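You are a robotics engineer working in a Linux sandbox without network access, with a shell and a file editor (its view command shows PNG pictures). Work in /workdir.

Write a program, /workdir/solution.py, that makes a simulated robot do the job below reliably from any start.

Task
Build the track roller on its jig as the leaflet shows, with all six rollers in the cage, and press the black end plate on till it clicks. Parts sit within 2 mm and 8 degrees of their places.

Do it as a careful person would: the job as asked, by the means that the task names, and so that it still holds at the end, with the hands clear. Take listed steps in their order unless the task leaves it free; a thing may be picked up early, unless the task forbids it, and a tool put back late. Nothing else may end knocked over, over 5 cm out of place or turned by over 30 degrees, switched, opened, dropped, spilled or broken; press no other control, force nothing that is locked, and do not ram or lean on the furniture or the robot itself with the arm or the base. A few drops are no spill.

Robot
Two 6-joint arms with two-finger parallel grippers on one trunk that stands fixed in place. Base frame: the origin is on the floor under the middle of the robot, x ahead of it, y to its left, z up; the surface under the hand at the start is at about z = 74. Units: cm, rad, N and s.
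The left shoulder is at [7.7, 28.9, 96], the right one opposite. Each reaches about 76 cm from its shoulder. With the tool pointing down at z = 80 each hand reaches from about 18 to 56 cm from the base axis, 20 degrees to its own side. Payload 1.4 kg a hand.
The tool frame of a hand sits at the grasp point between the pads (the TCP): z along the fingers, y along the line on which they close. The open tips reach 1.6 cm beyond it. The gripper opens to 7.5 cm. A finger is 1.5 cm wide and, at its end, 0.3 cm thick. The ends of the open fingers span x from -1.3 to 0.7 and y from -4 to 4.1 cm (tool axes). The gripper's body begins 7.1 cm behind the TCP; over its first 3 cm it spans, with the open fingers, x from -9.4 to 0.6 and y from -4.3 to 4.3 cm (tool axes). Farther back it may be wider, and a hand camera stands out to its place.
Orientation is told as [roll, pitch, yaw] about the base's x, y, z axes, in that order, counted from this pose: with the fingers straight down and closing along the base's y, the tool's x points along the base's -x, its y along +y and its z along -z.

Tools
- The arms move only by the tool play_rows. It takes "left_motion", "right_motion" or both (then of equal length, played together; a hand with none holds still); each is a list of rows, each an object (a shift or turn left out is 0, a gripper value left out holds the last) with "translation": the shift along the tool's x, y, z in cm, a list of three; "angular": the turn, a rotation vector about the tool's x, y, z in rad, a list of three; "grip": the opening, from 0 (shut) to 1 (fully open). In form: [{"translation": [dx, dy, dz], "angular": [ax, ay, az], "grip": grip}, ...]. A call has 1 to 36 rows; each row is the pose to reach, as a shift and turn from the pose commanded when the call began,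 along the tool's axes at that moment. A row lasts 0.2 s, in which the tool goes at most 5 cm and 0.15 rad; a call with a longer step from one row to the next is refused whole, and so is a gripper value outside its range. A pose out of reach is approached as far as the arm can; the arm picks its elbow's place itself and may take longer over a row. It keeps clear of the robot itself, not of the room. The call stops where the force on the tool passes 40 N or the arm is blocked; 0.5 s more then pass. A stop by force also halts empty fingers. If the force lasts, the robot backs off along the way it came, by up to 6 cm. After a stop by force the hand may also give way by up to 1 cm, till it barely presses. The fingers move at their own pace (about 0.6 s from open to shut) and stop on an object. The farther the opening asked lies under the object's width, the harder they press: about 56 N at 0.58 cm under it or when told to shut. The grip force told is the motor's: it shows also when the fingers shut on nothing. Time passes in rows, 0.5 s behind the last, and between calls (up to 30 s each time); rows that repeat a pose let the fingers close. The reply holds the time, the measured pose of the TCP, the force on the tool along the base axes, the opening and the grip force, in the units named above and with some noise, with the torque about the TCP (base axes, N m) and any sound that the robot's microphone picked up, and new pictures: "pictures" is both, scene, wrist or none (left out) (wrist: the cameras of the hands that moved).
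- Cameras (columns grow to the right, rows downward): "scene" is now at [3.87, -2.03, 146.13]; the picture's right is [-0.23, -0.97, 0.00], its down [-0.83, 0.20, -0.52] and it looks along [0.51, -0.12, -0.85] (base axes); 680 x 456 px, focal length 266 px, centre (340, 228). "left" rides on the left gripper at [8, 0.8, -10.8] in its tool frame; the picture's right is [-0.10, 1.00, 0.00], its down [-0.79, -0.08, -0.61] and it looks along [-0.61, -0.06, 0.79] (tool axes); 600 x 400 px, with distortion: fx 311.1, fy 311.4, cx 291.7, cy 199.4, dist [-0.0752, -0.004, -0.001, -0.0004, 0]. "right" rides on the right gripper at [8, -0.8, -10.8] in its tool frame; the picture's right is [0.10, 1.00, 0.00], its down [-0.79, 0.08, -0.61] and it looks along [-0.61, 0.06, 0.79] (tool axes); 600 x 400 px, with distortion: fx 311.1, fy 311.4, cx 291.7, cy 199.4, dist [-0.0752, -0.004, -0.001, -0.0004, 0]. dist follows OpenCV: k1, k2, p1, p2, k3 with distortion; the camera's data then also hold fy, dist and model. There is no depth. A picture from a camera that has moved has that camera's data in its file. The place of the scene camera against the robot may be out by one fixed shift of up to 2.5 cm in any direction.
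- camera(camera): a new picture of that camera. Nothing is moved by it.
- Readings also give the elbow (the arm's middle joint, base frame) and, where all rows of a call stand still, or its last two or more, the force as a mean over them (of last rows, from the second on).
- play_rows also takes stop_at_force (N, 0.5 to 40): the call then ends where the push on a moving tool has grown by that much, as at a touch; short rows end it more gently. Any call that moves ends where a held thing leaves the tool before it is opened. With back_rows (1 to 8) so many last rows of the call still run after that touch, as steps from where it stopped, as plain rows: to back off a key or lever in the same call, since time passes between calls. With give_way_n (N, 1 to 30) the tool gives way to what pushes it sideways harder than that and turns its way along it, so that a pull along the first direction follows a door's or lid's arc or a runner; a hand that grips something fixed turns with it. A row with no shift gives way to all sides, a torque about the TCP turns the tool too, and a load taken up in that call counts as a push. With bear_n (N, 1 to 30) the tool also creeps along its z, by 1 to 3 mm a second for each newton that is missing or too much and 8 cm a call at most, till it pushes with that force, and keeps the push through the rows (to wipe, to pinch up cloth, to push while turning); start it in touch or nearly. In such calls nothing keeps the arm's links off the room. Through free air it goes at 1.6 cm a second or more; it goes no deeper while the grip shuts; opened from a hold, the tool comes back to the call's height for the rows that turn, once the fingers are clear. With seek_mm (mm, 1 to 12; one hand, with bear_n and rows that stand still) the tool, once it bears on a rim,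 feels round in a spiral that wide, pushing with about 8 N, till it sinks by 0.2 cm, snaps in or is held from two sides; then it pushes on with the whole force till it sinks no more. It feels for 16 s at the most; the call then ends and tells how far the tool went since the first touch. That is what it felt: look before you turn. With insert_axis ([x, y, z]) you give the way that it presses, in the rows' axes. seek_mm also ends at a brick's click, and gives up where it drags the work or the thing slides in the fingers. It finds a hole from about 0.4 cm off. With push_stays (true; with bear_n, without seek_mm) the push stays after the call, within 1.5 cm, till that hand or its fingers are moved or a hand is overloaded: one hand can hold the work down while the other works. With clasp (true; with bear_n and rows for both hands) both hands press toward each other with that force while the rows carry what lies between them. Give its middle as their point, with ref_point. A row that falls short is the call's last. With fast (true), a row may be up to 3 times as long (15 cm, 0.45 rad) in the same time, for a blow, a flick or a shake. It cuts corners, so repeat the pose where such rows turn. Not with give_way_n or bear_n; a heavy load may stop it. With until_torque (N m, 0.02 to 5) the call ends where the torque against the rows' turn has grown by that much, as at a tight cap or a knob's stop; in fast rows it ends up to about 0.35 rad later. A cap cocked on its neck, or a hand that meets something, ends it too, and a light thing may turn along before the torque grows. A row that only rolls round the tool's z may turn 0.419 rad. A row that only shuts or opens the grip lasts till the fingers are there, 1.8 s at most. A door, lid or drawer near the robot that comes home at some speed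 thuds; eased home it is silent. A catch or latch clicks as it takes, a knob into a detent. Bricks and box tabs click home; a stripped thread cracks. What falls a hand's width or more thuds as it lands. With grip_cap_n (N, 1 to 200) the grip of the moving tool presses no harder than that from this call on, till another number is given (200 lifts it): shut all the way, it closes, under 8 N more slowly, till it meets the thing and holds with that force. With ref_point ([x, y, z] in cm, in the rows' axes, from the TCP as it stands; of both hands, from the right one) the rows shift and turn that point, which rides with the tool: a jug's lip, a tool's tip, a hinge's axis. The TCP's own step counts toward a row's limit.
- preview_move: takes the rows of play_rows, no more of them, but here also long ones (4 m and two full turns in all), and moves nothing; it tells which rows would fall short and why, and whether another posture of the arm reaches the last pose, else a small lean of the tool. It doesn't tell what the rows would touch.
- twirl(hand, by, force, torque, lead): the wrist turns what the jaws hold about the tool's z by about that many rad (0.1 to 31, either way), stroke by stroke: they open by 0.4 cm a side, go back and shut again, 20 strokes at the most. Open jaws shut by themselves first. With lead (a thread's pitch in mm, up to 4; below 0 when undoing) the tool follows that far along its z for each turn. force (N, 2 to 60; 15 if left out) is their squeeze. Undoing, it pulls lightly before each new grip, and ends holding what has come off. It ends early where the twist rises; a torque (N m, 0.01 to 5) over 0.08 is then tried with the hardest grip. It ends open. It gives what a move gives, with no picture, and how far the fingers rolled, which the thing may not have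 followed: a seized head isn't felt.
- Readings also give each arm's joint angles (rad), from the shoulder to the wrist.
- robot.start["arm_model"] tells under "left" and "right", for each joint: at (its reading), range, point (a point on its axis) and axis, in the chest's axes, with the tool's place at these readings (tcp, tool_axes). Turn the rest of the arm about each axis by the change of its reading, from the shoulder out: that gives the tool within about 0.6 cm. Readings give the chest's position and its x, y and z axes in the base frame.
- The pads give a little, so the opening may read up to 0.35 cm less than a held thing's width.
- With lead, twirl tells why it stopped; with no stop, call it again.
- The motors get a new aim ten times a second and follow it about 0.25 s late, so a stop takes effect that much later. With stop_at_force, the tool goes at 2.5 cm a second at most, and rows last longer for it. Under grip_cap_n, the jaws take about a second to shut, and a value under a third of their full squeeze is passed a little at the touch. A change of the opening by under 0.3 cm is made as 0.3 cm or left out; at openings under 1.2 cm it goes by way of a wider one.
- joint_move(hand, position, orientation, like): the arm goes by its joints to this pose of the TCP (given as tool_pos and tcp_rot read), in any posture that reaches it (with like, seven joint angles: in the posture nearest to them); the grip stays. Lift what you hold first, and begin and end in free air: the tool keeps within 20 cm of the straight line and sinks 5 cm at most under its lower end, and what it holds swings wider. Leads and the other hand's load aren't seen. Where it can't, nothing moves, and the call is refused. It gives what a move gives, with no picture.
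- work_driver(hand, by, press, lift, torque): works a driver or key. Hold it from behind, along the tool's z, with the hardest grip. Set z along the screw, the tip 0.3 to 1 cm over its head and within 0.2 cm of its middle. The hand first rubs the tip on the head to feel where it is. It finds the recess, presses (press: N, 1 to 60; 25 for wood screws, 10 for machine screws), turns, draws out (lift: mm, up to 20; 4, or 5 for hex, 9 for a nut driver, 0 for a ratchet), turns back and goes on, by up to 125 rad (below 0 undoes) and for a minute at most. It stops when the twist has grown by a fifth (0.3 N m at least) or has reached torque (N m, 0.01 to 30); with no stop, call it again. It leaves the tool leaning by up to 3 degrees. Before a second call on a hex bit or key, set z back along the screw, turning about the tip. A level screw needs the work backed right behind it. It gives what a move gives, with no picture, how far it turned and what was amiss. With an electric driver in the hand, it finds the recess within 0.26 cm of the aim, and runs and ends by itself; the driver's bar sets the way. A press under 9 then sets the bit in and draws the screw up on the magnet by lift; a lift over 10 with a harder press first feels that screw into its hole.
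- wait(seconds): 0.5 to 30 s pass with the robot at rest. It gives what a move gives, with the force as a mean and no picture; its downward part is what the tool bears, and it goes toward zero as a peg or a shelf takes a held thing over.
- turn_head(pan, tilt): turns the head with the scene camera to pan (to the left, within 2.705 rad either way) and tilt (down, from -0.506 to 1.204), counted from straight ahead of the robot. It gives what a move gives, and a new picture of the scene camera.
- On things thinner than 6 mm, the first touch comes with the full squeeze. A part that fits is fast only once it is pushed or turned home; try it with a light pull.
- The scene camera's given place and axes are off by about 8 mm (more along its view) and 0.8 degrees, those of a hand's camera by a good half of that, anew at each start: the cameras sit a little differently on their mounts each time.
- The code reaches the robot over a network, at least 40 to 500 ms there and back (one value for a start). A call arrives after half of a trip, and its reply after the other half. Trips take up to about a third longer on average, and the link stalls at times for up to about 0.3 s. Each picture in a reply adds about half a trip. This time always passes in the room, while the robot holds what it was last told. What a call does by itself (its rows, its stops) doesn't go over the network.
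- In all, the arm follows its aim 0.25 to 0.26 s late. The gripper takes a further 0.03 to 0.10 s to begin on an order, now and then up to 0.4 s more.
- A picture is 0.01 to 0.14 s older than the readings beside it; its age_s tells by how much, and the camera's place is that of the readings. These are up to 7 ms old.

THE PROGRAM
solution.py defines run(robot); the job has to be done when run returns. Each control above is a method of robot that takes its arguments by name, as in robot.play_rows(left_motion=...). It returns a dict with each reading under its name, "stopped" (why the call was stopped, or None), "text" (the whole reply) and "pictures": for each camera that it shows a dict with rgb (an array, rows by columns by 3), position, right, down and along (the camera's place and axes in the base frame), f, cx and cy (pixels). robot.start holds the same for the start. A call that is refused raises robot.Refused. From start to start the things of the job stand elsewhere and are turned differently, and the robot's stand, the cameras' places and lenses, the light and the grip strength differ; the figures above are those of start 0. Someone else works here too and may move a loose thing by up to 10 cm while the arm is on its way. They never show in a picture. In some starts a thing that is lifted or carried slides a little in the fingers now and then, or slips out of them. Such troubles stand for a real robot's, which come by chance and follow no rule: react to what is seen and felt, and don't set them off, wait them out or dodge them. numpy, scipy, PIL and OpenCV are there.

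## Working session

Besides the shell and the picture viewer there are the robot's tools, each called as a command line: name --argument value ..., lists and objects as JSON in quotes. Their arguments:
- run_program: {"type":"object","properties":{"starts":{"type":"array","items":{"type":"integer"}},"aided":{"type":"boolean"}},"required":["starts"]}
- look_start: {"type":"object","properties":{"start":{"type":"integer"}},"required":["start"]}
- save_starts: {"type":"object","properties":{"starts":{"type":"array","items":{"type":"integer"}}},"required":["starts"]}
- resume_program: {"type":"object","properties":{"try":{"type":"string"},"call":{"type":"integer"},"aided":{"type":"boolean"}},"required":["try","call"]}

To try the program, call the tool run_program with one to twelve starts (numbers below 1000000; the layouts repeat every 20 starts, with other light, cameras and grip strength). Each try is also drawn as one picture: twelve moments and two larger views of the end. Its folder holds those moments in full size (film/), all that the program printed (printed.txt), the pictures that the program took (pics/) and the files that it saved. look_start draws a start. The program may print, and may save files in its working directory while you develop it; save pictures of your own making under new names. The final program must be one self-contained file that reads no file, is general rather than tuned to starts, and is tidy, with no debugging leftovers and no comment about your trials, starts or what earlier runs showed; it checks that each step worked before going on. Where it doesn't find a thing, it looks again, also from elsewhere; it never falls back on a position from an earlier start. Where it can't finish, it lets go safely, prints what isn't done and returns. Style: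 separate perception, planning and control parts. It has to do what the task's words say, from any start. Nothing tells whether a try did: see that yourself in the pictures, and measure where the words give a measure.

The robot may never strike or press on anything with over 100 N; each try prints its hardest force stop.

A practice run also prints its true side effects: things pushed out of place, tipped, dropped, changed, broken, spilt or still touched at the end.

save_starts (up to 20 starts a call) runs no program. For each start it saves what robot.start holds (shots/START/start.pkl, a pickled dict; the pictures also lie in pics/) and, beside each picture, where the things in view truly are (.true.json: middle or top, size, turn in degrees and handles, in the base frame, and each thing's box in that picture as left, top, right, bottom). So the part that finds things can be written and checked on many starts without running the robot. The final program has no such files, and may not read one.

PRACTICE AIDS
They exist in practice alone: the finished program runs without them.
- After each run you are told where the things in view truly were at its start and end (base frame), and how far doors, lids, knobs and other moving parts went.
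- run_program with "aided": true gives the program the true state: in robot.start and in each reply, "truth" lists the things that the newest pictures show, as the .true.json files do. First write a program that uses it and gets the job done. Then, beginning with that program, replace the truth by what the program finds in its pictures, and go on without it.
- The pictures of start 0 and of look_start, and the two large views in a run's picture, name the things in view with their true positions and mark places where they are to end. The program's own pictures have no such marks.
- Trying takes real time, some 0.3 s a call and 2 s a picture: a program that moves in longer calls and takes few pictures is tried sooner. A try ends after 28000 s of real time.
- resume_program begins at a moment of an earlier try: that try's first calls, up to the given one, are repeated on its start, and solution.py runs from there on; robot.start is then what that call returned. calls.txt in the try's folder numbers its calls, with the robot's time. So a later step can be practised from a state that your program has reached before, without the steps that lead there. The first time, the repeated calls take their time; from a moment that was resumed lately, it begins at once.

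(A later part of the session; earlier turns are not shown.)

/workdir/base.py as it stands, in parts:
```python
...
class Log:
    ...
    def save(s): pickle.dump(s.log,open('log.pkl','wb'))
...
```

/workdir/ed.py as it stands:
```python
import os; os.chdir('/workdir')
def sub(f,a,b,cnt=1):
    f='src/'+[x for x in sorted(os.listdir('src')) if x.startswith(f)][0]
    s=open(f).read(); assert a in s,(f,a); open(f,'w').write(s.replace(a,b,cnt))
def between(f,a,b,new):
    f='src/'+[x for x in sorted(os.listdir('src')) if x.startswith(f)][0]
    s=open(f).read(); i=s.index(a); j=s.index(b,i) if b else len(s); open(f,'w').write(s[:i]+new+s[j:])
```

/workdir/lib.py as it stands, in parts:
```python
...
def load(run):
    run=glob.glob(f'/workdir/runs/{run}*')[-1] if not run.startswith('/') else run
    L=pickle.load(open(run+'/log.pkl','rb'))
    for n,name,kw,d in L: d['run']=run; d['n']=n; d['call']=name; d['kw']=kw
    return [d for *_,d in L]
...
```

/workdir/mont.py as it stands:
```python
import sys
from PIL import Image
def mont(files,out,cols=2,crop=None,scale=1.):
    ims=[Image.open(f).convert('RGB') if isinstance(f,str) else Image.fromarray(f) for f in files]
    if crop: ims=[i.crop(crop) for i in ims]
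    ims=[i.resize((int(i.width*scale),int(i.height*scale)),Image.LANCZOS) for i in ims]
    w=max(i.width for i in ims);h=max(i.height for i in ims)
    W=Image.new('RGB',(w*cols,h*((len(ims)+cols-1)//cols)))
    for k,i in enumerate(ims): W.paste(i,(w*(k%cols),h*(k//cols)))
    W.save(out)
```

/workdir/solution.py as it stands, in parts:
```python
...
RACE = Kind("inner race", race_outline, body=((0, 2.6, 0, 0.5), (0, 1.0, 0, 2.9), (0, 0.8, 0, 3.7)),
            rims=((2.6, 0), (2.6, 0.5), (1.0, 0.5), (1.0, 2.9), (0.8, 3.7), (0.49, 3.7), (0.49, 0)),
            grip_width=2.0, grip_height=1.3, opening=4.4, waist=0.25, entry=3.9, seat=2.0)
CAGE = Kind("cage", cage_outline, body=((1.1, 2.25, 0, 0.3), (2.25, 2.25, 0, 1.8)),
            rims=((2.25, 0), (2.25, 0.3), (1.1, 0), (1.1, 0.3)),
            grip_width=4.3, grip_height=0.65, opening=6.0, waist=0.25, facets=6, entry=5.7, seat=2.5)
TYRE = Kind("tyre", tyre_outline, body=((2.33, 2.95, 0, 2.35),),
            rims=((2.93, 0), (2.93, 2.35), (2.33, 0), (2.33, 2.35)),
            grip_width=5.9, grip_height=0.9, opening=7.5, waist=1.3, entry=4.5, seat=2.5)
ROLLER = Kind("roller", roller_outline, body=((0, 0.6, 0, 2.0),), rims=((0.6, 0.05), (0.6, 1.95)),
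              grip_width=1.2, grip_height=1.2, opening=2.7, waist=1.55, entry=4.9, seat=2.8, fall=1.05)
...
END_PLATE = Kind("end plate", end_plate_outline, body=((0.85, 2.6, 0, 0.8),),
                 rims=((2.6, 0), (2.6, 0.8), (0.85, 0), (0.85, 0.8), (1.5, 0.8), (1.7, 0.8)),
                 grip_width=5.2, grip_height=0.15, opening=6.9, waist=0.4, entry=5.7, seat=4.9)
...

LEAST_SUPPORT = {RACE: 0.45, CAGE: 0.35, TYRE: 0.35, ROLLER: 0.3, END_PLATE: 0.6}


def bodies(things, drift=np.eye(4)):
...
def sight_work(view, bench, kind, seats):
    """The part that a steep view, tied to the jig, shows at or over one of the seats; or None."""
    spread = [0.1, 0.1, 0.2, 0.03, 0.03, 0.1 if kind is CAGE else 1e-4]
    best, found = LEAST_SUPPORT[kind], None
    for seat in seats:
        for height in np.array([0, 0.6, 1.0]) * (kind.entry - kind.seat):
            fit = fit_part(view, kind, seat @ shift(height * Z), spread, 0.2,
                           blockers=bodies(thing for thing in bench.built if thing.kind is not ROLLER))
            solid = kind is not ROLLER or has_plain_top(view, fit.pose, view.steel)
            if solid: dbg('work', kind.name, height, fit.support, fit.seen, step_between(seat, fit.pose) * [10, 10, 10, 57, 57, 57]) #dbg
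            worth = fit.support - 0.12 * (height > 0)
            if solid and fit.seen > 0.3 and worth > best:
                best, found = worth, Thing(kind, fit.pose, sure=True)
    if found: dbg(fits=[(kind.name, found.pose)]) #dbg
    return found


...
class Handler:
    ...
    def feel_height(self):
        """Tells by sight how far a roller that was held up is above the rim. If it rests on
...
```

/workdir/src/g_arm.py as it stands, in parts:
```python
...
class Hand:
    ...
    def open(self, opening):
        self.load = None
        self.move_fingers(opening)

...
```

```bash
cd /workdir; sed -n 1,330p src/h_job.py
```

```text
class Mover:
    """Gets the hands about. One works at a time, while the other is parked."""

    def __init__(self, hands, bench):
        self.hands, self.bench, self.hand = hands, bench, None
        self.planner = Planner(bench, {side: hand.model for side, hand in hands.items()})

    @property
    def side(self):
        return self.hand and self.hand.side

    def use(self, side):
        if side != self.side:
            self.park()
            self.hand = self.hands[side]
        return self.hand

    def park(self):
        if self.hand:
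            self.go(self.hand.rest)
            self.hand = None

    def go(self, angles):
        hand = self.hand
        hand.follow(self.planner.route(hand.side, hand.arm.goal, angles, hand.arm.width, hand.load))

    def approach(self, tool, opening=None):
        """Travels to a pose and comes down into it, with the fingers set to opening if given."""
        self.go(self.hand.above(self.hand.angles(tool)))
        if opening:
            self.hand.open(opening)
        self.hand.enter(tool)

    def look(self):
        """A view from where the hand is. If it shows the jig, the arm's model learns from it."""
        hand = self.hand
        picture = hand.picture()
        fit = sight_jig(hand.view(picture), self.bench, bodies([hand.carried] if hand.load else []))
        if fit and fit.seen > 0.45 and fit.support > 0.7:
            hand.model.learn(picture[1], self.bench.jig, fit)
        return hand.view(picture)

    def look_at(self, point, reach=0.0, without=None, avoid=()):
        """A steep, close view of a point, not from the places in avoid; None if out of reach."""
        side, tool = self.planner.viewpoint(point, reach, self.side, without, avoid)
        if side is None:
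            return None
        self.use(side)
        self.approach(tool, FULL_OPENING)
        return self.look()

# ======================================================================================
# Control: looking for things
# ======================================================================================


class Stuck(Exception):
    """The job can't go on."""


class Head:
    """The head camera. Its first sight of the jig sets the room's frame."""

    AIMS = ((0.0, 1.1), (0.3, 1.0), (-0.3, 1.0), (0.0, 0.9))

    def __init__(self, robot):
        self.robot, self.error = robot, np.eye(4)

    def view(self, pan, tilt):
        picture = self.robot.turn_head(pan=pan, tilt=tilt)["pictures"]["scene"]
        return View(picture, self.error @ stated_pose(picture))

    def first_look(self):
        """The bench, as the first view that has the jig in it shows it."""
        for aim in self.AIMS:
            view = self.view(*aim)
            seen = find_jig(view)
            if seen is not None:
                seen = seen @ turn(2, np.pi * (seen[0, 0] < 0))
                jig = upright(np.r_[place_of(seen)[:2], TABLE], heading_of(seen))
                self.error = jig @ invert(seen)
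                view.pose = self.error @ view.pose
                return Bench(view, jig)
        raise Stuck("the jig is not to be seen")


class Scout:
    """Finds the parts on the bench, and checks those on the jig."""

    def __init__(self, head, mover):
        self.head, self.mover, self.bench = head, mover, mover.bench
        self.rng = np.random.default_rng(0)

    def tour(self, side, count):
        """Pictures of the jig from all round."""
        hand, pictures = self.mover.use(side), []
        hand.open(FULL_OPENING)
        for tool in self.mover.planner.tour(side, count, self.rng):
            self.mover.approach(tool)
            pictures.append(hand.picture())
        return pictures

    def calibrate(self, side):
        """Learns where a hand truly is from a tour round the jig. Gives the tour's views."""
        hand, jig, pictures = self.mover.hands[side], self.bench.jig, []
        for _ in range(3):
            pictures += self.tour(side, 10)
            mount = find_fingers([picture for picture, _, _ in pictures], hand.model.bare_mount)
            if mount is not None:
                break
        else:
            raise Stuck(f"the {side} camera doesn't show its fingers")
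        hand.model.bare_mount = mount
        for picture in pictures:
            fit = sight_jig_roughly(hand.view(picture), jig, anywhere=not hand.model.sights)
            if fit:
                hand.model.learn(picture[1], jig, fit)
        dbg('calibrated', side, len(hand.model.sights), np.std([step_between(jig, hand.model.camera(q) @ s) for q, s, w in hand.model.sights], 0) * [10, 10, 10, 57, 57, 57]) #dbg
        if len(hand.model.sights) < 5:
            raise Stuck(f"the {side} camera doesn't show the jig")
        return [hand.view(picture) for picture in pictures]

    def examine(self, thing):
        """Looks at a suspected part from close by. Gives the part, or None if it isn't there.
        One that couldn't be taken may only seem to stand upright."""
        bench = self.bench
        view = self.mover.look_at(thing.foot + thing.kind.height * Z, without=thing, avoid=bench.vain_looks(thing))
        bench.forget(thing)
        if view is None:
            return None
        found = recognise(view, bench, thing, 2.0)
        if found and found.kind is not FALLEN_ROLLER and bench.failures_at(found.foot) > 1:
            closer = self.pinpoint(found)
            if closer and lean_of(closer.pose) > 0.3:
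                return closer
        if found:
            bench.confirm(found)
        else:
            bench.refuted.append((thing, view.eye))
        bench.review(view, thing.foot)
        return found

    def survey_from_head(self, aims):
        self.mover.park()
        for aim in aims:
            self.bench.survey(TopView([self.head.view(*aim)], (44, 0), 48))

    def searches(self):
        """Searches ever more thoroughly. Yields how good a suspect is then worth a look."""
        yield 0.5
        self.survey_from_head(Head.AIMS[:1])
        yield 0.35
        for point in self.mover.planner.sweep():
            view = self.mover.look_at(point)
            if view:
                self.bench.survey(TopView([view], point, 18))
                yield 0.4
        for side, hand in self.mover.hands.items():
            self.bench.survey_jig([hand.view(picture) for picture in self.tour(side, 8)])
            yield 0.35
        self.survey_from_head(Head.AIMS[1:3])
        yield from (0.25, 0.15, 0.08)

    def find(self, kind):
        """A loose part of the kind, seen from close by."""
        found = self.trace()
        if found and (found.askew or found.part is kind):
            return found
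        for least in self.searches():
            for _ in range(4):
                things = self.bench.likeliest(kind)
                found = things and self.bench.credit(things[0]) > least and self.examine(things[0])
                if found:
                    return found
        found = self.rummage(kind, self.bench.axis)
        if found:
            return found
        raise Stuck(f"no {kind.name} is to be found")

    def trace(self):
        """Looks for the lost part where it left the fingers. Gives it, or None."""
        bench = self.bench
        lost, bench.lost = bench.lost, None
        if lost is None:
            return None
        if apart(lost.middle, bench.axis) < 6:
            return self.rummage(lost.part, bench.axis)
        return (self.examine(Thing(lost.part, upright(bench.ground(lost.middle))))
                or self.rummage(lost.part, lost.middle))

    def rummage(self, kind, point):
        """A part that lies in whatever way near the point, or None."""
        bench, reach = self.bench, 7 if kind is ROLLER else 11
        search = self.search_round(kind, point, reach)
        for _ in range(4 if search else 0):
            guess, found = search.best(point, reach), None
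            if guess.score < 0.03:
                break
            ground = bench.ground(guess.middle)
            flat = guess.middle[2] - ground[2] < kind.height / 2 + 0.3
            if flat and (kind is ROLLER or lean_of(guess.pose) < 0.3):
                found = self.examine(Thing(kind, upright(ground)))
            if found is None and (kind is ROLLER or guess.askew or not flat):
                found = self.pinpoint(guess)
            if found and bench.failures_at(found.foot) < 3:
                return found
        return None

    def pinpoint(self, guess):
        """The part that close views from all round show about where the guess has it, or None."""
        search = self.search_round(guess.kind, guess.middle, 1.2)
        found = search and search.best(guess.middle, 1.2)
        return found if found and found.score > 0.1 else None

    def search_round(self, kind, point, reach):
        views = list(self.views_round(point, 4, reach))
        dbg(search=dict(kind=kind.name, point=point, reach=reach, poses=[v.pose for v in views], jig=self.bench.jig, block=self.bench.block, built=[(t.kind.name, t.pose) for t in self.bench.built])) #dbg
        return Rummage(views, self.bench, kind) if views else None

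    def views_round(self, point, count, reach=0.0, tied=False):
        """Steep views of a point from different sides, tied to the jig where they show it.
        tied: leave out the others."""
        bench, eyes = self.bench, []
        for _ in range(count):
            view = self.mover.look_at(np.r_[point[:2], TABLE + 5], reach, avoid=eyes)
            if view is None:
                return
            eyes.append(view.eye)
            jig = sight_jig(view, bench)
            if jig:
                view.pose = bench.jig @ invert(jig.pose) @ view.pose
                if not bench.missing(TYRE):
                    bench.turn_cage(sight_cage(view, bench.jig, bench))
            if jig or not tied:
                yield view

    def inspect(self, kind):
        """The part that is on the jig at or over one of its seats, or None. That a roller
        stands proud has to show in two views."""
        amiss = []
        for view in self.views_round(self.bench.axis, 3, tied=True):
            seats = self.bench.seats(kind)
            found = sight_work(view, self.bench, kind, seats)
            if found and is_seated(found, seats):
                return found
            amiss += [found] if found else []
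        twice = [thing for thing in amiss if sum(apart(thing.foot, other.foot) < 0.4 for other in amiss) > 1]
        return next(iter(twice if kind is ROLLER else amiss), None)

    def recount(self):
        """Looks at all rollers again, and strikes out those not seen to be seated."""
        doubtful = [thing for thing in self.bench.built if thing.kind is ROLLER]
        for view in self.views_round(self.bench.axis, 3, tied=True):
            for roller in list(doubtful):
                found = sight_work(view, self.bench, ROLLER, [roller.pose])
                if found and is_seated(found, [roller.pose]):
                    doubtful.remove(roller)
            if not doubtful:
                break
        self.bench.built = [thing for thing in self.bench.built if thing not in doubtful]
        self.bench.lost = next(iter(doubtful), None)

# ======================================================================================
# Control: handling parts
# ======================================================================================


class Handler:
    """Takes parts, puts them down, fits them on the jig and presses them home."""

    def __init__(self, mover):
        self.mover, self.bench = mover, mover.bench

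    @property
    def hand(self):
        return self.mover.hand

    def aim_at(self, thing, tilt):
        """Brings the open fingers over a part, by sight. Gives the pose for gripping it, and
        the fingers' offset from there."""
        hand, kind, known = self.hand, thing.kind, thing.foot
        grasp = grasp_pose(kind, known, heading_of(thing.pose), tilt)
        above = (kind.height - kind.grip_height + 0.9) * way_up(grasp)
        self.mover.approach(shift(above) @ grasp, kind.opening)
        for attempt in range(4):
            view = hand.view() if attempt else self.mover.look()
            pose = relocate(view, self.bench, thing)
            if pose is None:
                self.bench.failures.append(known)
                raise Mishap(f"the {kind.name} is no longer there")
            thing.pose = triangulate(view, pose, known)
            grasp = grasp_pose(kind, thing.foot, heading_of(thing.pose), tilt)
            dbg('  off', 10 * (place_of(hand.tool) - place_of(grasp) - above)) #dbg
            if apart(place_of(hand.tool), place_of(grasp) + above) < 0.1 + 0.03 * attempt:
                break
            hand.settle(shift(above) @ grasp, 0.07)
        return grasp, above

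    def take(self, thing, move):
        """Grips a part, notes how it sits in the fingers, and lifts it."""
        hand, kind, (yaw, tilt) = self.mover.use(move.side), thing.kind, move.take
        dbg('TAKE', kind.name, thing.foot, move.side, round(move.cost, 1), np.degrees(move.take), np.degrees(move.put)) #dbg
        thing.pose = upright(thing.foot, yaw)
        grasp, above = self.aim_at(thing, tilt)
        hand.stroke(grasp, slant=above * (1, 1, 0))
        hand.move_fingers(0)
        dbg('  shut', hand.arm.width, 10 * (place_of(hand.tool) - place_of(grasp))) #dbg
        if not -0.45 < hand.arm.width - kind.grip_width < 0.25:
            hand.open(kind.opening)
            self.bench.failures.append(thing.foot)
            raise Mishap(f"the fingers missed the {kind.name}")
        hand.load = Thing(kind, invert(hand.tool) @ thing.pose)
        hand.load.pose[1, 3] = 0
        if kind is not FALLEN_ROLLER:
            self.note_load(hand.view(), False)
        self.bench.forget(thing)
        self.bench.lost = None
        hand.rise(kind.height + 0.5)

    def note_load(self, view, loose):
        """Notes how the view shows the held part to sit in the fingers."""
        hand = self.hand
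        fit = sight_load(view, hand.load.kind, hand.carried.pose, loose)
        if shows_part(fit, hand.load.kind):
            hand.load.pose = invert(hand.tool) @ fit.pose

    def set_down(self, move):
        """Puts the held part on the table, standing it up if the move is meant to."""
        hand, (yaw, tilt) = self.hand, move.put
```

```bash
cd /workdir; sed -n 330,650p src/h_job.py
```

```text
        hand, (yaw, tilt) = self.hand, move.put
        kind, spot = hand.load.kind, place_of(move.goal)
        if tilt == move.take[1]:
            tool = upright(spot, yaw) @ invert(hand.load.pose)
        else:
            kind, tool = ROLLER, righted_pose(move.take[1], spot, yaw, tilt)
        self.mover.approach(shift(1.0 * Z) @ tool)
        hand.stroke(shift(-0.15 * Z) @ tool, 0.2)
        dbg('  down', spot, 10 * (place_of(hand.tool) - place_of(tool))) #dbg
        hand.view() #dbg
        hand.open(kind.opening)
        self.bench.confirm(Thing(kind, upright(spot, yaw), sure=True))
        hand.rise(kind.height + 1.0)

    def rescue(self, thing):
        """Lifts a part from where it lies askew, and puts it on the table."""
        kind = thing.kind
        self.bench.lost = thing
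        self.bench.failures.append(thing.foot)
        side, grasp = self.mover.planner.rescue(thing)
        if side is None:
            raise Mishap(f"the fallen {kind.name} is out of reach")
        hand, above = self.mover.use(side), shift((kind.radius + 1.0) * Z)
        self.mover.approach(above @ grasp, rescue_opening(kind))
        self.mover.look()
        hand.settle(above @ grasp, 0.07)
        hand.stroke(grasp)
        hand.view() #dbg
        hand.move_fingers(0)
        dbg('RESCUE', kind.name, side, 'shut', hand.arm.width, 10 * (place_of(hand.tool) - place_of(grasp))) #dbg
        hand.view() #dbg
        if hand.arm.width < 2 * kind.radius - 0.6:
            hand.open(rescue_opening(kind))
            raise Mishap(f"the fingers missed the fallen {kind.name}")
        hand.load = Thing(kind, invert(hand.tool) @ thing.pose)
        hand.rise(kind.radius + 2.5)
        self.unload()

    def unload(self):
        """Puts the held part on a free spot, where it may still have to tip onto its foot."""
        hand, kind = self.hand, self.hand.load.kind
        tool = self.mover.planner.unloading(hand.side, hand.load)
        if tool is None:
            raise Stuck(f"there is no room for the {kind.name}")
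        self.mover.approach(shift(1.0 * Z) @ tool)
        hand.stroke(shift(-0.1 * Z) @ tool, 0.2)
        self.bench.lost = hand.carried
        dbg('  unload', np.degrees(lean_of(hand.carried.pose)), hand.carried.middle) #dbg
        hand.view() #dbg
        hand.open(rescue_opening(kind))
        hand.rise(2 * kind.radius + 1.0)

    def align(self, goal, loose):
        """Brings the held part just above the work, by sight. Gives the tool's pose with
        the part at the goal."""
        hand, bench, kind = self.hand, self.bench, self.hand.load.kind
        above = (TABLE + kind.entry + 0.55 - goal[2, 3]) * Z
        self.mover.approach(shift(above + (0.9 if kind is ROLLER else 0.3) * Z) @ goal @ invert(hand.load.pose))
        turned = 0.0
        for attempt in range(6):
            view = hand.view() if attempt or not loose else self.mover.look()
            self.note_load(view, loose and not attempt)
            jig = sight_jig(view, bench, bodies([hand.carried]))
            frame = jig.pose if jig else bench.jig
            if kind is ROLLER:
                turned = sight_cage(view, frame, bench, bodies([hand.carried])) or turned
                tyre = sight_tyre(view, frame, bodies([hand.carried, bench.built[0]]))
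                frame = shift((0.4 if jig else 1.0) * tyre) @ frame
            wanted = frame @ turn(2, turned) @ invert(bench.jig) @ goal
            tool = wanted @ invert(hand.load.pose)
            off = place_of(invert(wanted) @ hand.carried.pose)
            dbg('  off', 10 * off) #dbg
            if attempt and np.hypot(*off[:2]) < 0.04 + 0.015 * attempt:
                break
            hand.settle(shift(frame[:3, :3] @ above) @ tool)
        return tool

    def lower(self, tool):
        """Lowers the held part into the work, a little at a time. Tells whether it went in."""
        hand, kind = self.hand, self.hand.load.kind
        depth = kind.entry - kind.seat - kind.fall
        for height in np.r_[np.arange(depth - 0.7, 0.3, -1.1), 0]:
            hand.stroke(shift(height * Z) @ tool)
            short = place_of(hand.tool) - place_of(tool) - height * Z
            dbg('  in', height, 10 * short, hand.arm.reply[hand.side + '_contact_force']) #dbg
            allowed = 0.5 if height else 0.28 if kind is ROLLER else 0.65
            if short[2] > allowed or np.hypot(*short[:2]) > 0.45:
                return False
        return True

    def feel_height(self):
        """Tells by sight how far a roller that was held up is above the rim. If it rests on
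        the rim, that shows how far along the line of sight it sits in the fingers."""
        hand = self.hand
        view = hand.view()
        self.note_load(view, False)
        jig = sight_jig(view, self.bench, bodies([hand.carried]))
        if jig is None:
            return 0.0
        pose = hand.carried.pose
        foot = place_of(invert(jig.pose) @ pose)
        gap = foot[2] - (ROLLER.entry - 0.04)
        dbg('  felt', 10 * gap, foot) #dbg
        if -0.2 < gap < 0.6:
            sight = carry(pose, ROLLER.height * Z) - view.eye
            hand.load.pose = invert(hand.tool) @ shift(-gap * sight / sight[2]) @ pose
        return gap if np.hypot(*foot[:2]) < TYRE.radius else 0.0

    def let_go(self):
        """Opens the fingers. Tells whether the part is down: a roller that hasn't dropped into
        its pocket is caught again."""
        hand, part = self.hand, self.hand.carried
        self.bench.lost = part
        hand.open(release_opening(part.kind))
        if part.kind is ROLLER:
            hand.rise(0.35)
            hand.move_fingers(0)
            dbg('  caught', hand.arm.width, 10 * (place_of(hand.tool)[2] - TABLE)) #dbg
            if hand.arm.width > ROLLER.grip_width - 0.4:
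                hand.load = Thing(ROLLER, invert(hand.tool) @ part.pose)
        return hand.load is None

    def insert(self, move):
        """Fits the held part on the jig and lets go of it."""
        hand, kind, loose = self.hand, self.hand.load.kind, True
        for offset in ((0, 0), (0, 0), (0.1, 0), (-0.1, 0), (0, 0.12), (0, -0.12)):
            goal = upright(place_of(move.goal), move.put[0]) @ shift([*offset, 0])
            loose = self.lower(self.align(goal, loose)) or kind is ROLLER and self.feel_height() < -0.7
            if loose and self.let_go():
                hand.rise(3.0)
                return
            hand.rise(TABLE + kind.entry + 1.5 - (hand.aim @ hand.load.pose)[2, 3])
        raise Mishap(f"the {kind.name} doesn't go in")

    def press(self, force):
        """Presses the end plate down with the fingertips."""
        side, tool = self.mover.planner.pressing(self.mover.side)
        if side is None:
            raise Stuck("the end plate can't be reached from above")
        hand, above = self.mover.use(side), shift(1.3 * Z)
        self.mover.approach(above @ tool, PRESS_OPENING)
        self.mover.look()
        hand.settle(above @ tool, 0.1)
        hand.stroke(tool)
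        dbg('  touch', 10 * (place_of(hand.tool) - place_of(tool)), hand.arm.reply[hand.side + '_contact_force']) #dbg
        hand.arm.press(force, 2.0)

    def free_hand(self):
        """After a mishap: lifts the hand clear, and puts down what it still holds."""
        hand = self.hand
        if hand is None:
            return
        if hand.load and not hand.holds:
            self.bench.lost, hand.load = hand.carried, None
        hand.rise(2.5)
        if hand.load:
            self.unload()

# ======================================================================================
# The job
# ======================================================================================


class Job:
    """The leaflet's steps, each checked, and tried again if it went wrong."""

    def __init__(self, robot):
        hands = {side: Hand(robot, side) for side in ("right", "left")}
        for hand in hands.values():
            hand.follow(hand.arm.rows_between(hand.arm.goal, hand.rest, 2.5))
        head = Head(robot)
        self.bench = head.first_look()
        self.mover = Mover(hands, self.bench)
        self.planner = self.mover.planner
        self.scout, self.handler = Scout(head, self.mover), Handler(self.mover)
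        self.clicks_before = 0

    def persist(self, step, *arguments):
        """Repeats a step until it tells that it is done."""
        trouble = None
        for _ in range(12):
            try:
                if trouble:
                    self.handler.free_hand()
                trouble = None
                if step(*arguments):
                    return
            except Mishap as mishap:
                trouble = mishap
                if self.mover.hand:
                    self.planner.failures[self.mover.side].append(self.mover.hand.errand)
                dbg('MISHAP', mishap) #dbg
        raise Stuck(trouble or "a step keeps on failing")

    def calibrate(self):
        views = [view for side in self.mover.hands for view in self.scout.calibrate(side)[::2]]
        self.bench.survey_jig(views)
        return True

    def put_aside(self, thing, hemmed_in=()):
        """Moves a part to where it is easier to take, and stands it up if it has fallen. If
        it can't be taken, sees to its nearest neighbour instead."""
        if thing.askew:
            self.handler.rescue(thing)
            return
        move = self.planner.righting(thing) if thing.kind is FALLEN_ROLLER else Move(np.inf)
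        if move.cost > Planner.TOO_COSTLY:
            move = self.planner.relay(thing, self.mover.side)
        if move.side:
            self.handler.take(thing, move)
            self.handler.set_down(move)
            return
        if thing.kind is FALLEN_ROLLER and not self.bench.failures_at(thing.foot) % 2:
            self.bench.forget(thing)
            self.handler.rescue(Thing(ROLLER, thing.pose @ shift([-1.0, 0, ROLLER.radius]) @ turn(1, np.pi / 2)))
            return
        hemmed_in += (thing,)
        neighbours = [other for other in self.bench.obstacles() if other not in hemmed_in
                      and apart(other.foot, thing.foot) < thing.kind.radius + other.kind.radius + 5]
        if not neighbours:
            self.bench.failures.append(hemmed_in[0].foot)
            raise Mishap(f"the {hemmed_in[0].kind.name} is out of reach")
        found = self.scout.examine(min(neighbours, key=lambda other: apart(other.foot, thing.foot)))
        if found:
            self.put_aside(found, hemmed_in)

    def clear_jig(self):
        """Moves away a roller that is in the way of the work. Done when there is none."""
        found = self.scout.trace()
        if found and found.askew:
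            self.put_aside(found)
            return False
        for thing in self.bench.loose:
            near = apart(thing.foot, self.bench.axis) < 7.5
            if near and thing.part is ROLLER and self.bench.credit(thing) > 0.45:
                found = self.scout.examine(thing)
                if found:
                    self.put_aside(found)
                return False
        return True

    def mount(self, kind):
        """Brings a part a step nearer to its seat. Done when it is seen to sit there."""
        bench, thing = self.bench, None
        if bench.lost and apart(bench.lost.middle, bench.axis) < 6:
            thing = self.scout.inspect(kind)
            if thing and is_seated(thing, bench.seats(kind)):
                bench.build_in(thing)
                return True
            if thing:
                bench.confirm(thing)
        thing = thing or self.scout.find(kind)
        move = self.planner.mounting(thing, self.mover.side)
        if move.cost > Planner.TOO_COSTLY:
            self.put_aside(thing)
        else:
            self.handler.take(thing, move)
            self.handler.insert(move)
        return False

    def fill_cage(self):
        """Done when a last look shows a roller in every pocket."""
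        while self.bench.missing(ROLLER):
            self.persist(self.mount, ROLLER)
        self.scout.recount()
        return not self.bench.missing(ROLLER)

    def press_home(self):
        """Done when the end plate has clicked and is seen in its seat."""
        for _ in range(3):
            self.handler.press(PRESS_FORCE)
            if self.clicks() > self.clicks_before:
                plate = self.scout.inspect(END_PLATE)
                if plate and is_seated(plate, self.bench.seats(END_PLATE)):
                    return True
                raise Stuck("the end plate isn't in its seat")
        raise Stuck("the end plate doesn't click")

    def clicks(self):
        return sum(hand.arm.clicks for hand in self.mover.hands.values())

    def build(self):
        self.persist(self.calibrate)
        self.persist(self.clear_jig)
        for kind in (RACE, CAGE, TYRE):
            self.persist(self.mount, kind)
        self.persist(self.fill_cage)
        self.clicks_before = self.clicks()
        self.persist(self.mount, END_PLATE)
        self.persist(self.press_home)

    def withdraw(self):
        """Puts down what is held and takes the hands away from the work."""
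        self.handler.free_hand()
        self.mover.park()
        return True

    def undone(self):
        missing = [f"{self.bench.missing(kind)} x {kind.name}" for kind in PARTS if self.bench.missing(kind)]
        return f"not fitted: {', '.join(missing)}" if missing else "the end plate is not pressed home"


def run(robot):
    try:
        job = Job(robot)
    except (Stuck, Mishap) as trouble:
        print(f"Nothing is done: {trouble}.")
        return
    try:
        job.build()
        print("The track roller is built.")
    except Stuck as trouble:
        print(f"Not done: {trouble}; {job.undone()}.")
    try:
        job.persist(job.withdraw)
    except Stuck as trouble:
        print(f"The hands are not clear: {trouble}.")
```

```bash
cd /workdir; cat > final.sh <<'EOF'
cd /workdir; cat src/*.py | grep -v '#dbg$' > solution.py; python -c "import solution" && ! grep -n dbg solution.py && wc -l solution.py
EOF
python - <<'EOF'
from ed import *
sub('e2','''LEAST_SUPPORT = {RACE: 0.45, CAGE: 0.35, TYRE: 0.35, ROLLER: 0.3, END_PLATE: 0.6}
''','''LEAST_SUPPORT = {RACE: 0.45, CAGE: 0.35, TYRE: 0.35, ROLLER: 0.3, END_PLATE: 0.6}
LEAST_SUPPORT_ON_JIG = {RACE: 0.5, CAGE: 0.45, TYRE: 0.52, ROLLER: 0.4, END_PLATE: 0.6}
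''')
sub('e2','best, found = LEAST_SUPPORT[kind], None','best, found = LEAST_SUPPORT_ON_JIG[kind], None')
sub('h','self.feel_height() < -0.7','self.feel_height() < -0.4')
EOF
sh final.sh; cat t54.py; cat lib.py; python -m pyflakes solution.py 2>&1 | head
```

```text
2636 solution.py
from lib import *
def job(r):
    L=load(r); out=[]; prev=None
    for d in L:
        if not(d.get('load') and d['load'][0]=='roller' and d['pictures']):
            if d['pictures']: prev=None
            continue
        f=[p for n,p in d.get('fits',[]) if n=='roller']
        if not f: continue
        v=View(pic(d),d['pose'],[hand_blocker(d['tool'],d['width']+0.1)]); g=d['tool']@d['load'][1]
        first=prev is None; prev=1
        old=fit_part(v,ROLLER,g,[0.15,0.06,0.02,0.004,0.004,1e-4],0.25)
        new=fit_part(v,ROLLER,g,[0.3,0.06,0.02,0.004,0.004,1e-4],0.7)
        tilt=np.degrees(np.arcsin(np.hypot(*d['tool'][:2,2])))*np.sign(-d['tool'][2,0] if False else (d['tool'][2,0]))
        out.append((r[-12:],d['n'],first,tilt,old.support,new.support,10*step_between(g,old.pose)[0],10*step_between(g,new.pose)[0],has_plain_top(v,old.pose,v.mirror),has_plain_top(v,new.pose,v.mirror),new.seen,
            round_top(v,v.light,new.pose,(0.1,0.25,0.36)).std()/(round_top(v,v.light,new.pose,(0.1,0.25,0.36)).mean()+0.2),round_top(v,v.mirror,new.pose,(0.1,0.25,0.36)).mean()))
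    return out
if __name__=='__main__':
    from multiprocessing import Pool
    with Pool() as p: R=sum(p.map(job,sorted(sum([glob.glob(f'/workdir/runs/{k}*') for k in ('024','025','028','029')],[])),1),[])
    pickle.dump(R,open('ld.pkl','wb')); print(len(R))
    print('support pct',np.percentile([r[5] for r in R],[1,5,25,50]),'first dx',np.percentile([r[7] for r in R if r[2]],[0,5,50,95,100]))
    for r in R:
        if abs(r[6]-r[7])>0.5 or not r[9] or r[5]<0.45: print(r[0],r[1],'F' if r[2] else ' ','tilt %.0f sup %.2f %.2f dx %.1f %.1f plain %d %d seen %.2f std %.2f mir %.2f'%r[3:])
import glob,pickle,json,sys,time
from PIL import Image
from mont import mont
for f in sorted(glob.glob('/workdir/src/*.py')): exec(compile(open(f).read(),f,'exec'))
np.set_printoptions(precision=3,suppress=True,linewidth=170)
def load(run):
    run=glob.glob(f'/workdir/runs/{run}*')[-1] if not run.startswith('/') else run
    L=pickle.load(open(run+'/log.pkl','rb'))
    for n,name,kw,d in L: d['run']=run; d['n']=n; d['call']=name; d['kw']=kw
    return [d for *_,d in L]
def pic(d,cam=None):
    cam=cam or list(d['pictures'])[0]; p=dict(d['pictures'][cam]); p['rgb']=cv2.imdecode(p['rgb'],1) if 'rgb' in p else np.array(Image.open(sorted(glob.glob(d['run']+'/pics/*scene.png'))[-1]).convert('RGB')); return p
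def grey(a,lo,hi): return np.repeat((255*ramp(a,lo,hi)).astype(np.uint8)[...,None],3,2)
def draw(rgb,uvs,box=None,sc=3,cols=((255,0,0),(0,255,0),(255,0,255),(0,255,255),(255,255,0)),gain=1,rad=16):
    x0,y0,x1,y1=[int(v) for v in (box if box is not None else (0,0,rgb.shape[1],rgb.shape[0]))]
    M=np.array([[sc,0,-sc*x0],[0,sc,-sc*y0]],float)
    im=cv2.warpAffine((255*(rgb/255.)**(1/gain)).astype(np.uint8),M,(int((x1-x0)*sc),int((y1-y0)*sc)),flags=cv2.INTER_CUBIC)
    for k,uv in enumerate(uvs):
        for u in np.reshape(uv,(-1,2)):
            if np.all(np.abs(u)<5000): cv2.circle(im,(int(round((u[0]-x0)*sc*16)),int(round((u[1]-y0)*sc*16))),rad,cols[k%len(cols)],-1,cv2.LINE_AA,4)
    return im
def label(im,t):
    im=np.ascontiguousarray(im); cv2.putText(im,str(t),(3,14),0,0.45,(0,0,0),3); cv2.putText(im,str(t),(3,14),0,0.45,(255,255,0),1); return im
RUNS=sorted(glob.glob('/workdir/runs/01[12]_*'))
def readq(K,d,side):
    T=shift(d[side+'_tool_pos']); T[:3,:3]=Rotation.from_euler('xyz',d[side+'_tcp_rot']).as_matrix(); return K.angles(T@FINGERS_DOWN)
def truth(d):
    t=d['truth']; return t['things'] if isinstance(t,dict) else t
def hovers():
    CAL=pickle.load(open('/workdir/cal.pkl','rb'))
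    for run in RUNS:
        L=load(run); b=[t for d in L if 'truth' in d for t in truth(d) if t['name']=='roller block'][0]
        J=upright(np.r_[b['centre'][:2],74],np.radians(b['yaw']+90))@shift([1.5,13.5,0])
        if run.endswith('103'): J=upright([33.8,-1.5,74])
        to=CAL[run]['jig']@invert(J)
        for d in L:
            if isinstance(d['tag'],tuple) and d['pictures']:
                side=list(d['pictures'])[0]; K=Kinematics(L[0],side); A=ArmModel(K,CAL[run][side][0]); A.errors=CAL[run][side][1]; q=readq(K,d,side); p=pic(d)
                ts=[t for t in truth(d) if t['name']==d['tag'][1] and apart(t['centre'],d['tag'][2])<0.5]
                if not ts: continue
                t=ts[0]; foot=carry(to,np.r_[t['centre'][:2],74.8 if t['foot_top_z'][0]>74.5 else 74])
                yield dict(run=run[-3:],side=side,p=p,view=View(p,A.camera(q)),tool=A.tool(q),name=t['name']+(' lying' if t['tilt']>45 else ''),foot=foot,yaw=np.radians(t['yaw'])+heading_of(to),jig=CAL[run]['jig'],n=d['n'])
def dbg(*a,**k): pass
python3.13: No module named pyflakes
```

```bash
cd /workdir; cat show.py; cat ev.py; python - <<'EOF'
import pickle,numpy as np
R=pickle.load(open('ld.pkl','rb'))
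import collections
by=collections.defaultdict(list)
for r in R: by[int(round(r[3]/7))*7].append(r)
for k in sorted(by):
    a=by[k]; print(k,len(a),'first',sum(r[2] for r in a),'sup',np.percentile([r[4] for r in a],[5,50]).round(2),'mir',np.percentile([r[12] for r in a],[5,50]).round(2),'|dx| first',np.percentile([abs(r[7]) for r in a if r[2]] or [0],[50,95,100]).round(1))
EOF
grep -n -A14 -E "^(35[0-9]) TAKE" runs/025*104/dbg.txt | head -40; grep -n -A14 -E "^(56[0-9]) TAKE" runs/029*255/dbg.txt | head -40
```

```text
# usage: show.py run n1 n2 ... [-s halfsize cm] : crops round the TCP with fitted outlines
from lib import *
KINDS={k.name:k for k in PARTS+(FALLEN_ROLLER,)}
def crop(d,half=4.5,px=440,lines=True,at=None):
    p=pic(d); v=View(p,d['pose'],[hand_blocker(d['tool'],d['width']+0.1)]); uv=[]
    for name,pose in (d.get('fits',[]) if lines else []):
        o,b=(jig_outline,JIG_BODY) if name=='jig' else (prongs_outline,()) if name=='prongs' else (KINDS[name].outline,KINDS[name].core)
        uv.append(OutlineFitter(v,o,b).lay_out(pose)[1])
    P=carry(d['tool'],[0,0,3]) if at is None else at; c=v.pixels(P); k=311/np.linalg.norm(v.eye-P)*half
    return label(draw(p['rgb'],uv,box=(*(c-k),*(c+k)),sc=px/2/k,rad=14),(d['run'][-12:],d['n']))
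if __name__=='__main__':
    a=sys.argv[1:]; half=4.5; px=440; lines='-n' not in a; a=[x for x in a if x!='-n']
    if '-s' in a: i=a.index('-s'); half=float(a[i+1]); del a[i:i+2]
    if '-p' in a: i=a.index('-p'); px=int(a[i+1]); del a[i:i+2]
    L=load(a[0]); ims=[]
    for n in a[1:]:
        d=[d for d in L if d['n']<=int(n) and 'pose' in d and d['pictures']][-1]; ims.append(crop(d,half,px,lines))
    mont(ims,'a.png',min(len(ims),1760//px))
# usage: ev.py runprefix : condensed events
import sys,glob,re
for r in sorted(glob.glob(f'/workdir/runs/{sys.argv[1]}*')):
    print('==',r.split('/')[-1],open(r+'/printed.txt').read().strip()[-200:])
    for l in open(r+'/dbg.txt'):
        if re.search(sys.argv[2] if len(sys.argv)>2 else 'MISHAP|STOP|felt|Trace|Error|down',l): print('  ',l.rstrip()[:int(sys.argv[3]) if len(sys.argv)>3 else 150])
-35 1 first 1 sup [0.35 0.35] mir [0.83 0.83] |dx| first [1. 1. 1.]
-28 37 first 6 sup [0.19 0.52] mir [0.   0.97] |dx| first [0.7 1.1 1.2]
-21 20 first 4 sup [0.61 0.71] mir [0.94 0.98] |dx| first [0.4 0.6 0.7]
-14 14 first 4 sup [0.61 0.78] mir [0.99 1.  ] |dx| first [0.3 0.7 0.8]
-7 79 first 23 sup [0.63 0.76] mir [0.7  0.98] |dx| first [0.2 0.5 0.6]
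0 331 first 90 sup [0.62 0.9 ] mir [1. 1.] |dx| first [0.2 0.7 1.6]
14 89 first 20 sup [0.52 0.78] mir [1. 1.] |dx| first [0.1 1.4 1.5]
21 19 first 5 sup [0.54 0.82] mir [0.99 1.  ] |dx| first [0.4 0.5 0.6]
28 6 first 0 sup [0.36 0.5 ] mir [0.24 0.55] |dx| first [0. 0. 0.]
35 63 first 4 sup [0.32 0.59] mir [0.26 0.97] |dx| first [2.5 5.2 5.4]
214:350 TAKE roller [18.9 -13.5 74.0] right 7.90 [0.0 -33.0] [280.0 -33.0]
215-354   off [1.9 -0.8 -1.3]
216-357   off [0.4 0.5 0.2]
217-359   shut 1.06 [-1.3 -0.7 0.2]
218-360 load 0.00 0.00 [0.0 0.0 -0.0 -0.0 0.0 0.0]
219-364 jig 0.98 0.56 [-0.9 -0.6 -0.5 0.1 0.2 0.0]
220-364 load 0.54 0.50 [-3.4 -0.0 -0.1 0.0 -0.0 0.0]
221-364 jig 0.98 0.56 [-0.5 -0.4 -0.2 0.1 0.2 0.0]
222-364 gap 0.54 [-0.4 0.2 0.0]
223-364   off [-6.7 3.1 28.4]
224-368 load 0.88 0.50 [-0.6 0.1 0.0 -0.0 -0.0 0.0]
225-368 jig 0.98 0.58 [-0.6 -0.6 -0.5 -0.0 0.1 -0.0]
226-368 gap 0.46 [-0.3 -1.2 0.0]
227-368   off [-0.8 0.0 14.8]
228-373 load 0.67 0.50 [-0.1 0.1 0.0 -0.0 0.0 0.0]
272:563 TAKE roller [57.1 -3.0 74.0] right 7.00 [150.0 -33.0] [160.0 -33.0]
273-567 locate roller 0.41 1.00 [-0.4 0.7 -0.0]
274-567   off [-1.2 -0.8 -2.6]
275-570 locate roller 0.55 1.00 [1.6 -0.2 -0.0]
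276-570   off [0.6 -0.9 1.7]
277-572   shut 1.03 [1.0 0.4 -0.7]
278-573 load 0.11 0.46 [-1.3 -0.2 -0.0 0.0 -0.0 0.0]
279-577 jig 0.97 0.59 [-0.9 0.6 0.9 -0.0 0.2 -0.1]
280-577 load 0.43 0.46 [2.7 0.1 0.2 -0.0 0.0 -0.0]
281-577 jig 0.96 0.59 [-0.7 0.4 0.6 -0.0 0.2 -0.1]
282-577 turned 1.00 0.67 -0.05
283-577 gap 0.59 [0.4 0.1 0.0]
284-577   off [-0.3 -0.7 38.8]
285-581 load 0.40 0.50 [1.1 0.3 0.0 -0.0 0.0 -0.0]
286-581 jig 0.95 0.60 [-1.1 0.7 0.3 0.1 0.3 -0.1]
```

```bash
cd /workdir; python show.py 025*104 354 357 360 364 -s 3; cp a.png b.png; python show.py 029*255 567 570 573 577 -s 3; python -c "
from PIL import Image
a,b=Image.open('b.png'),Image.open('a.png'); c=Image.new('RGB',(a.width,a.height+b.height)); c.paste(a,(0,0)); c.paste(b,(0,a.height)); c.save('a.png')"; grep -h "TAKE roller" runs/02[4-9]*/dbg.txt | awk '{print $(NF)}' | sort | uniq -c
```

```text
     30 -12.0]
      9 -24.0]
      8 -33.0]
    125 0.0]
      5 15.0]
      8 22.0]
      7 29.0]
      1 36.0]
      2 50.0]
     39 8.0]
```

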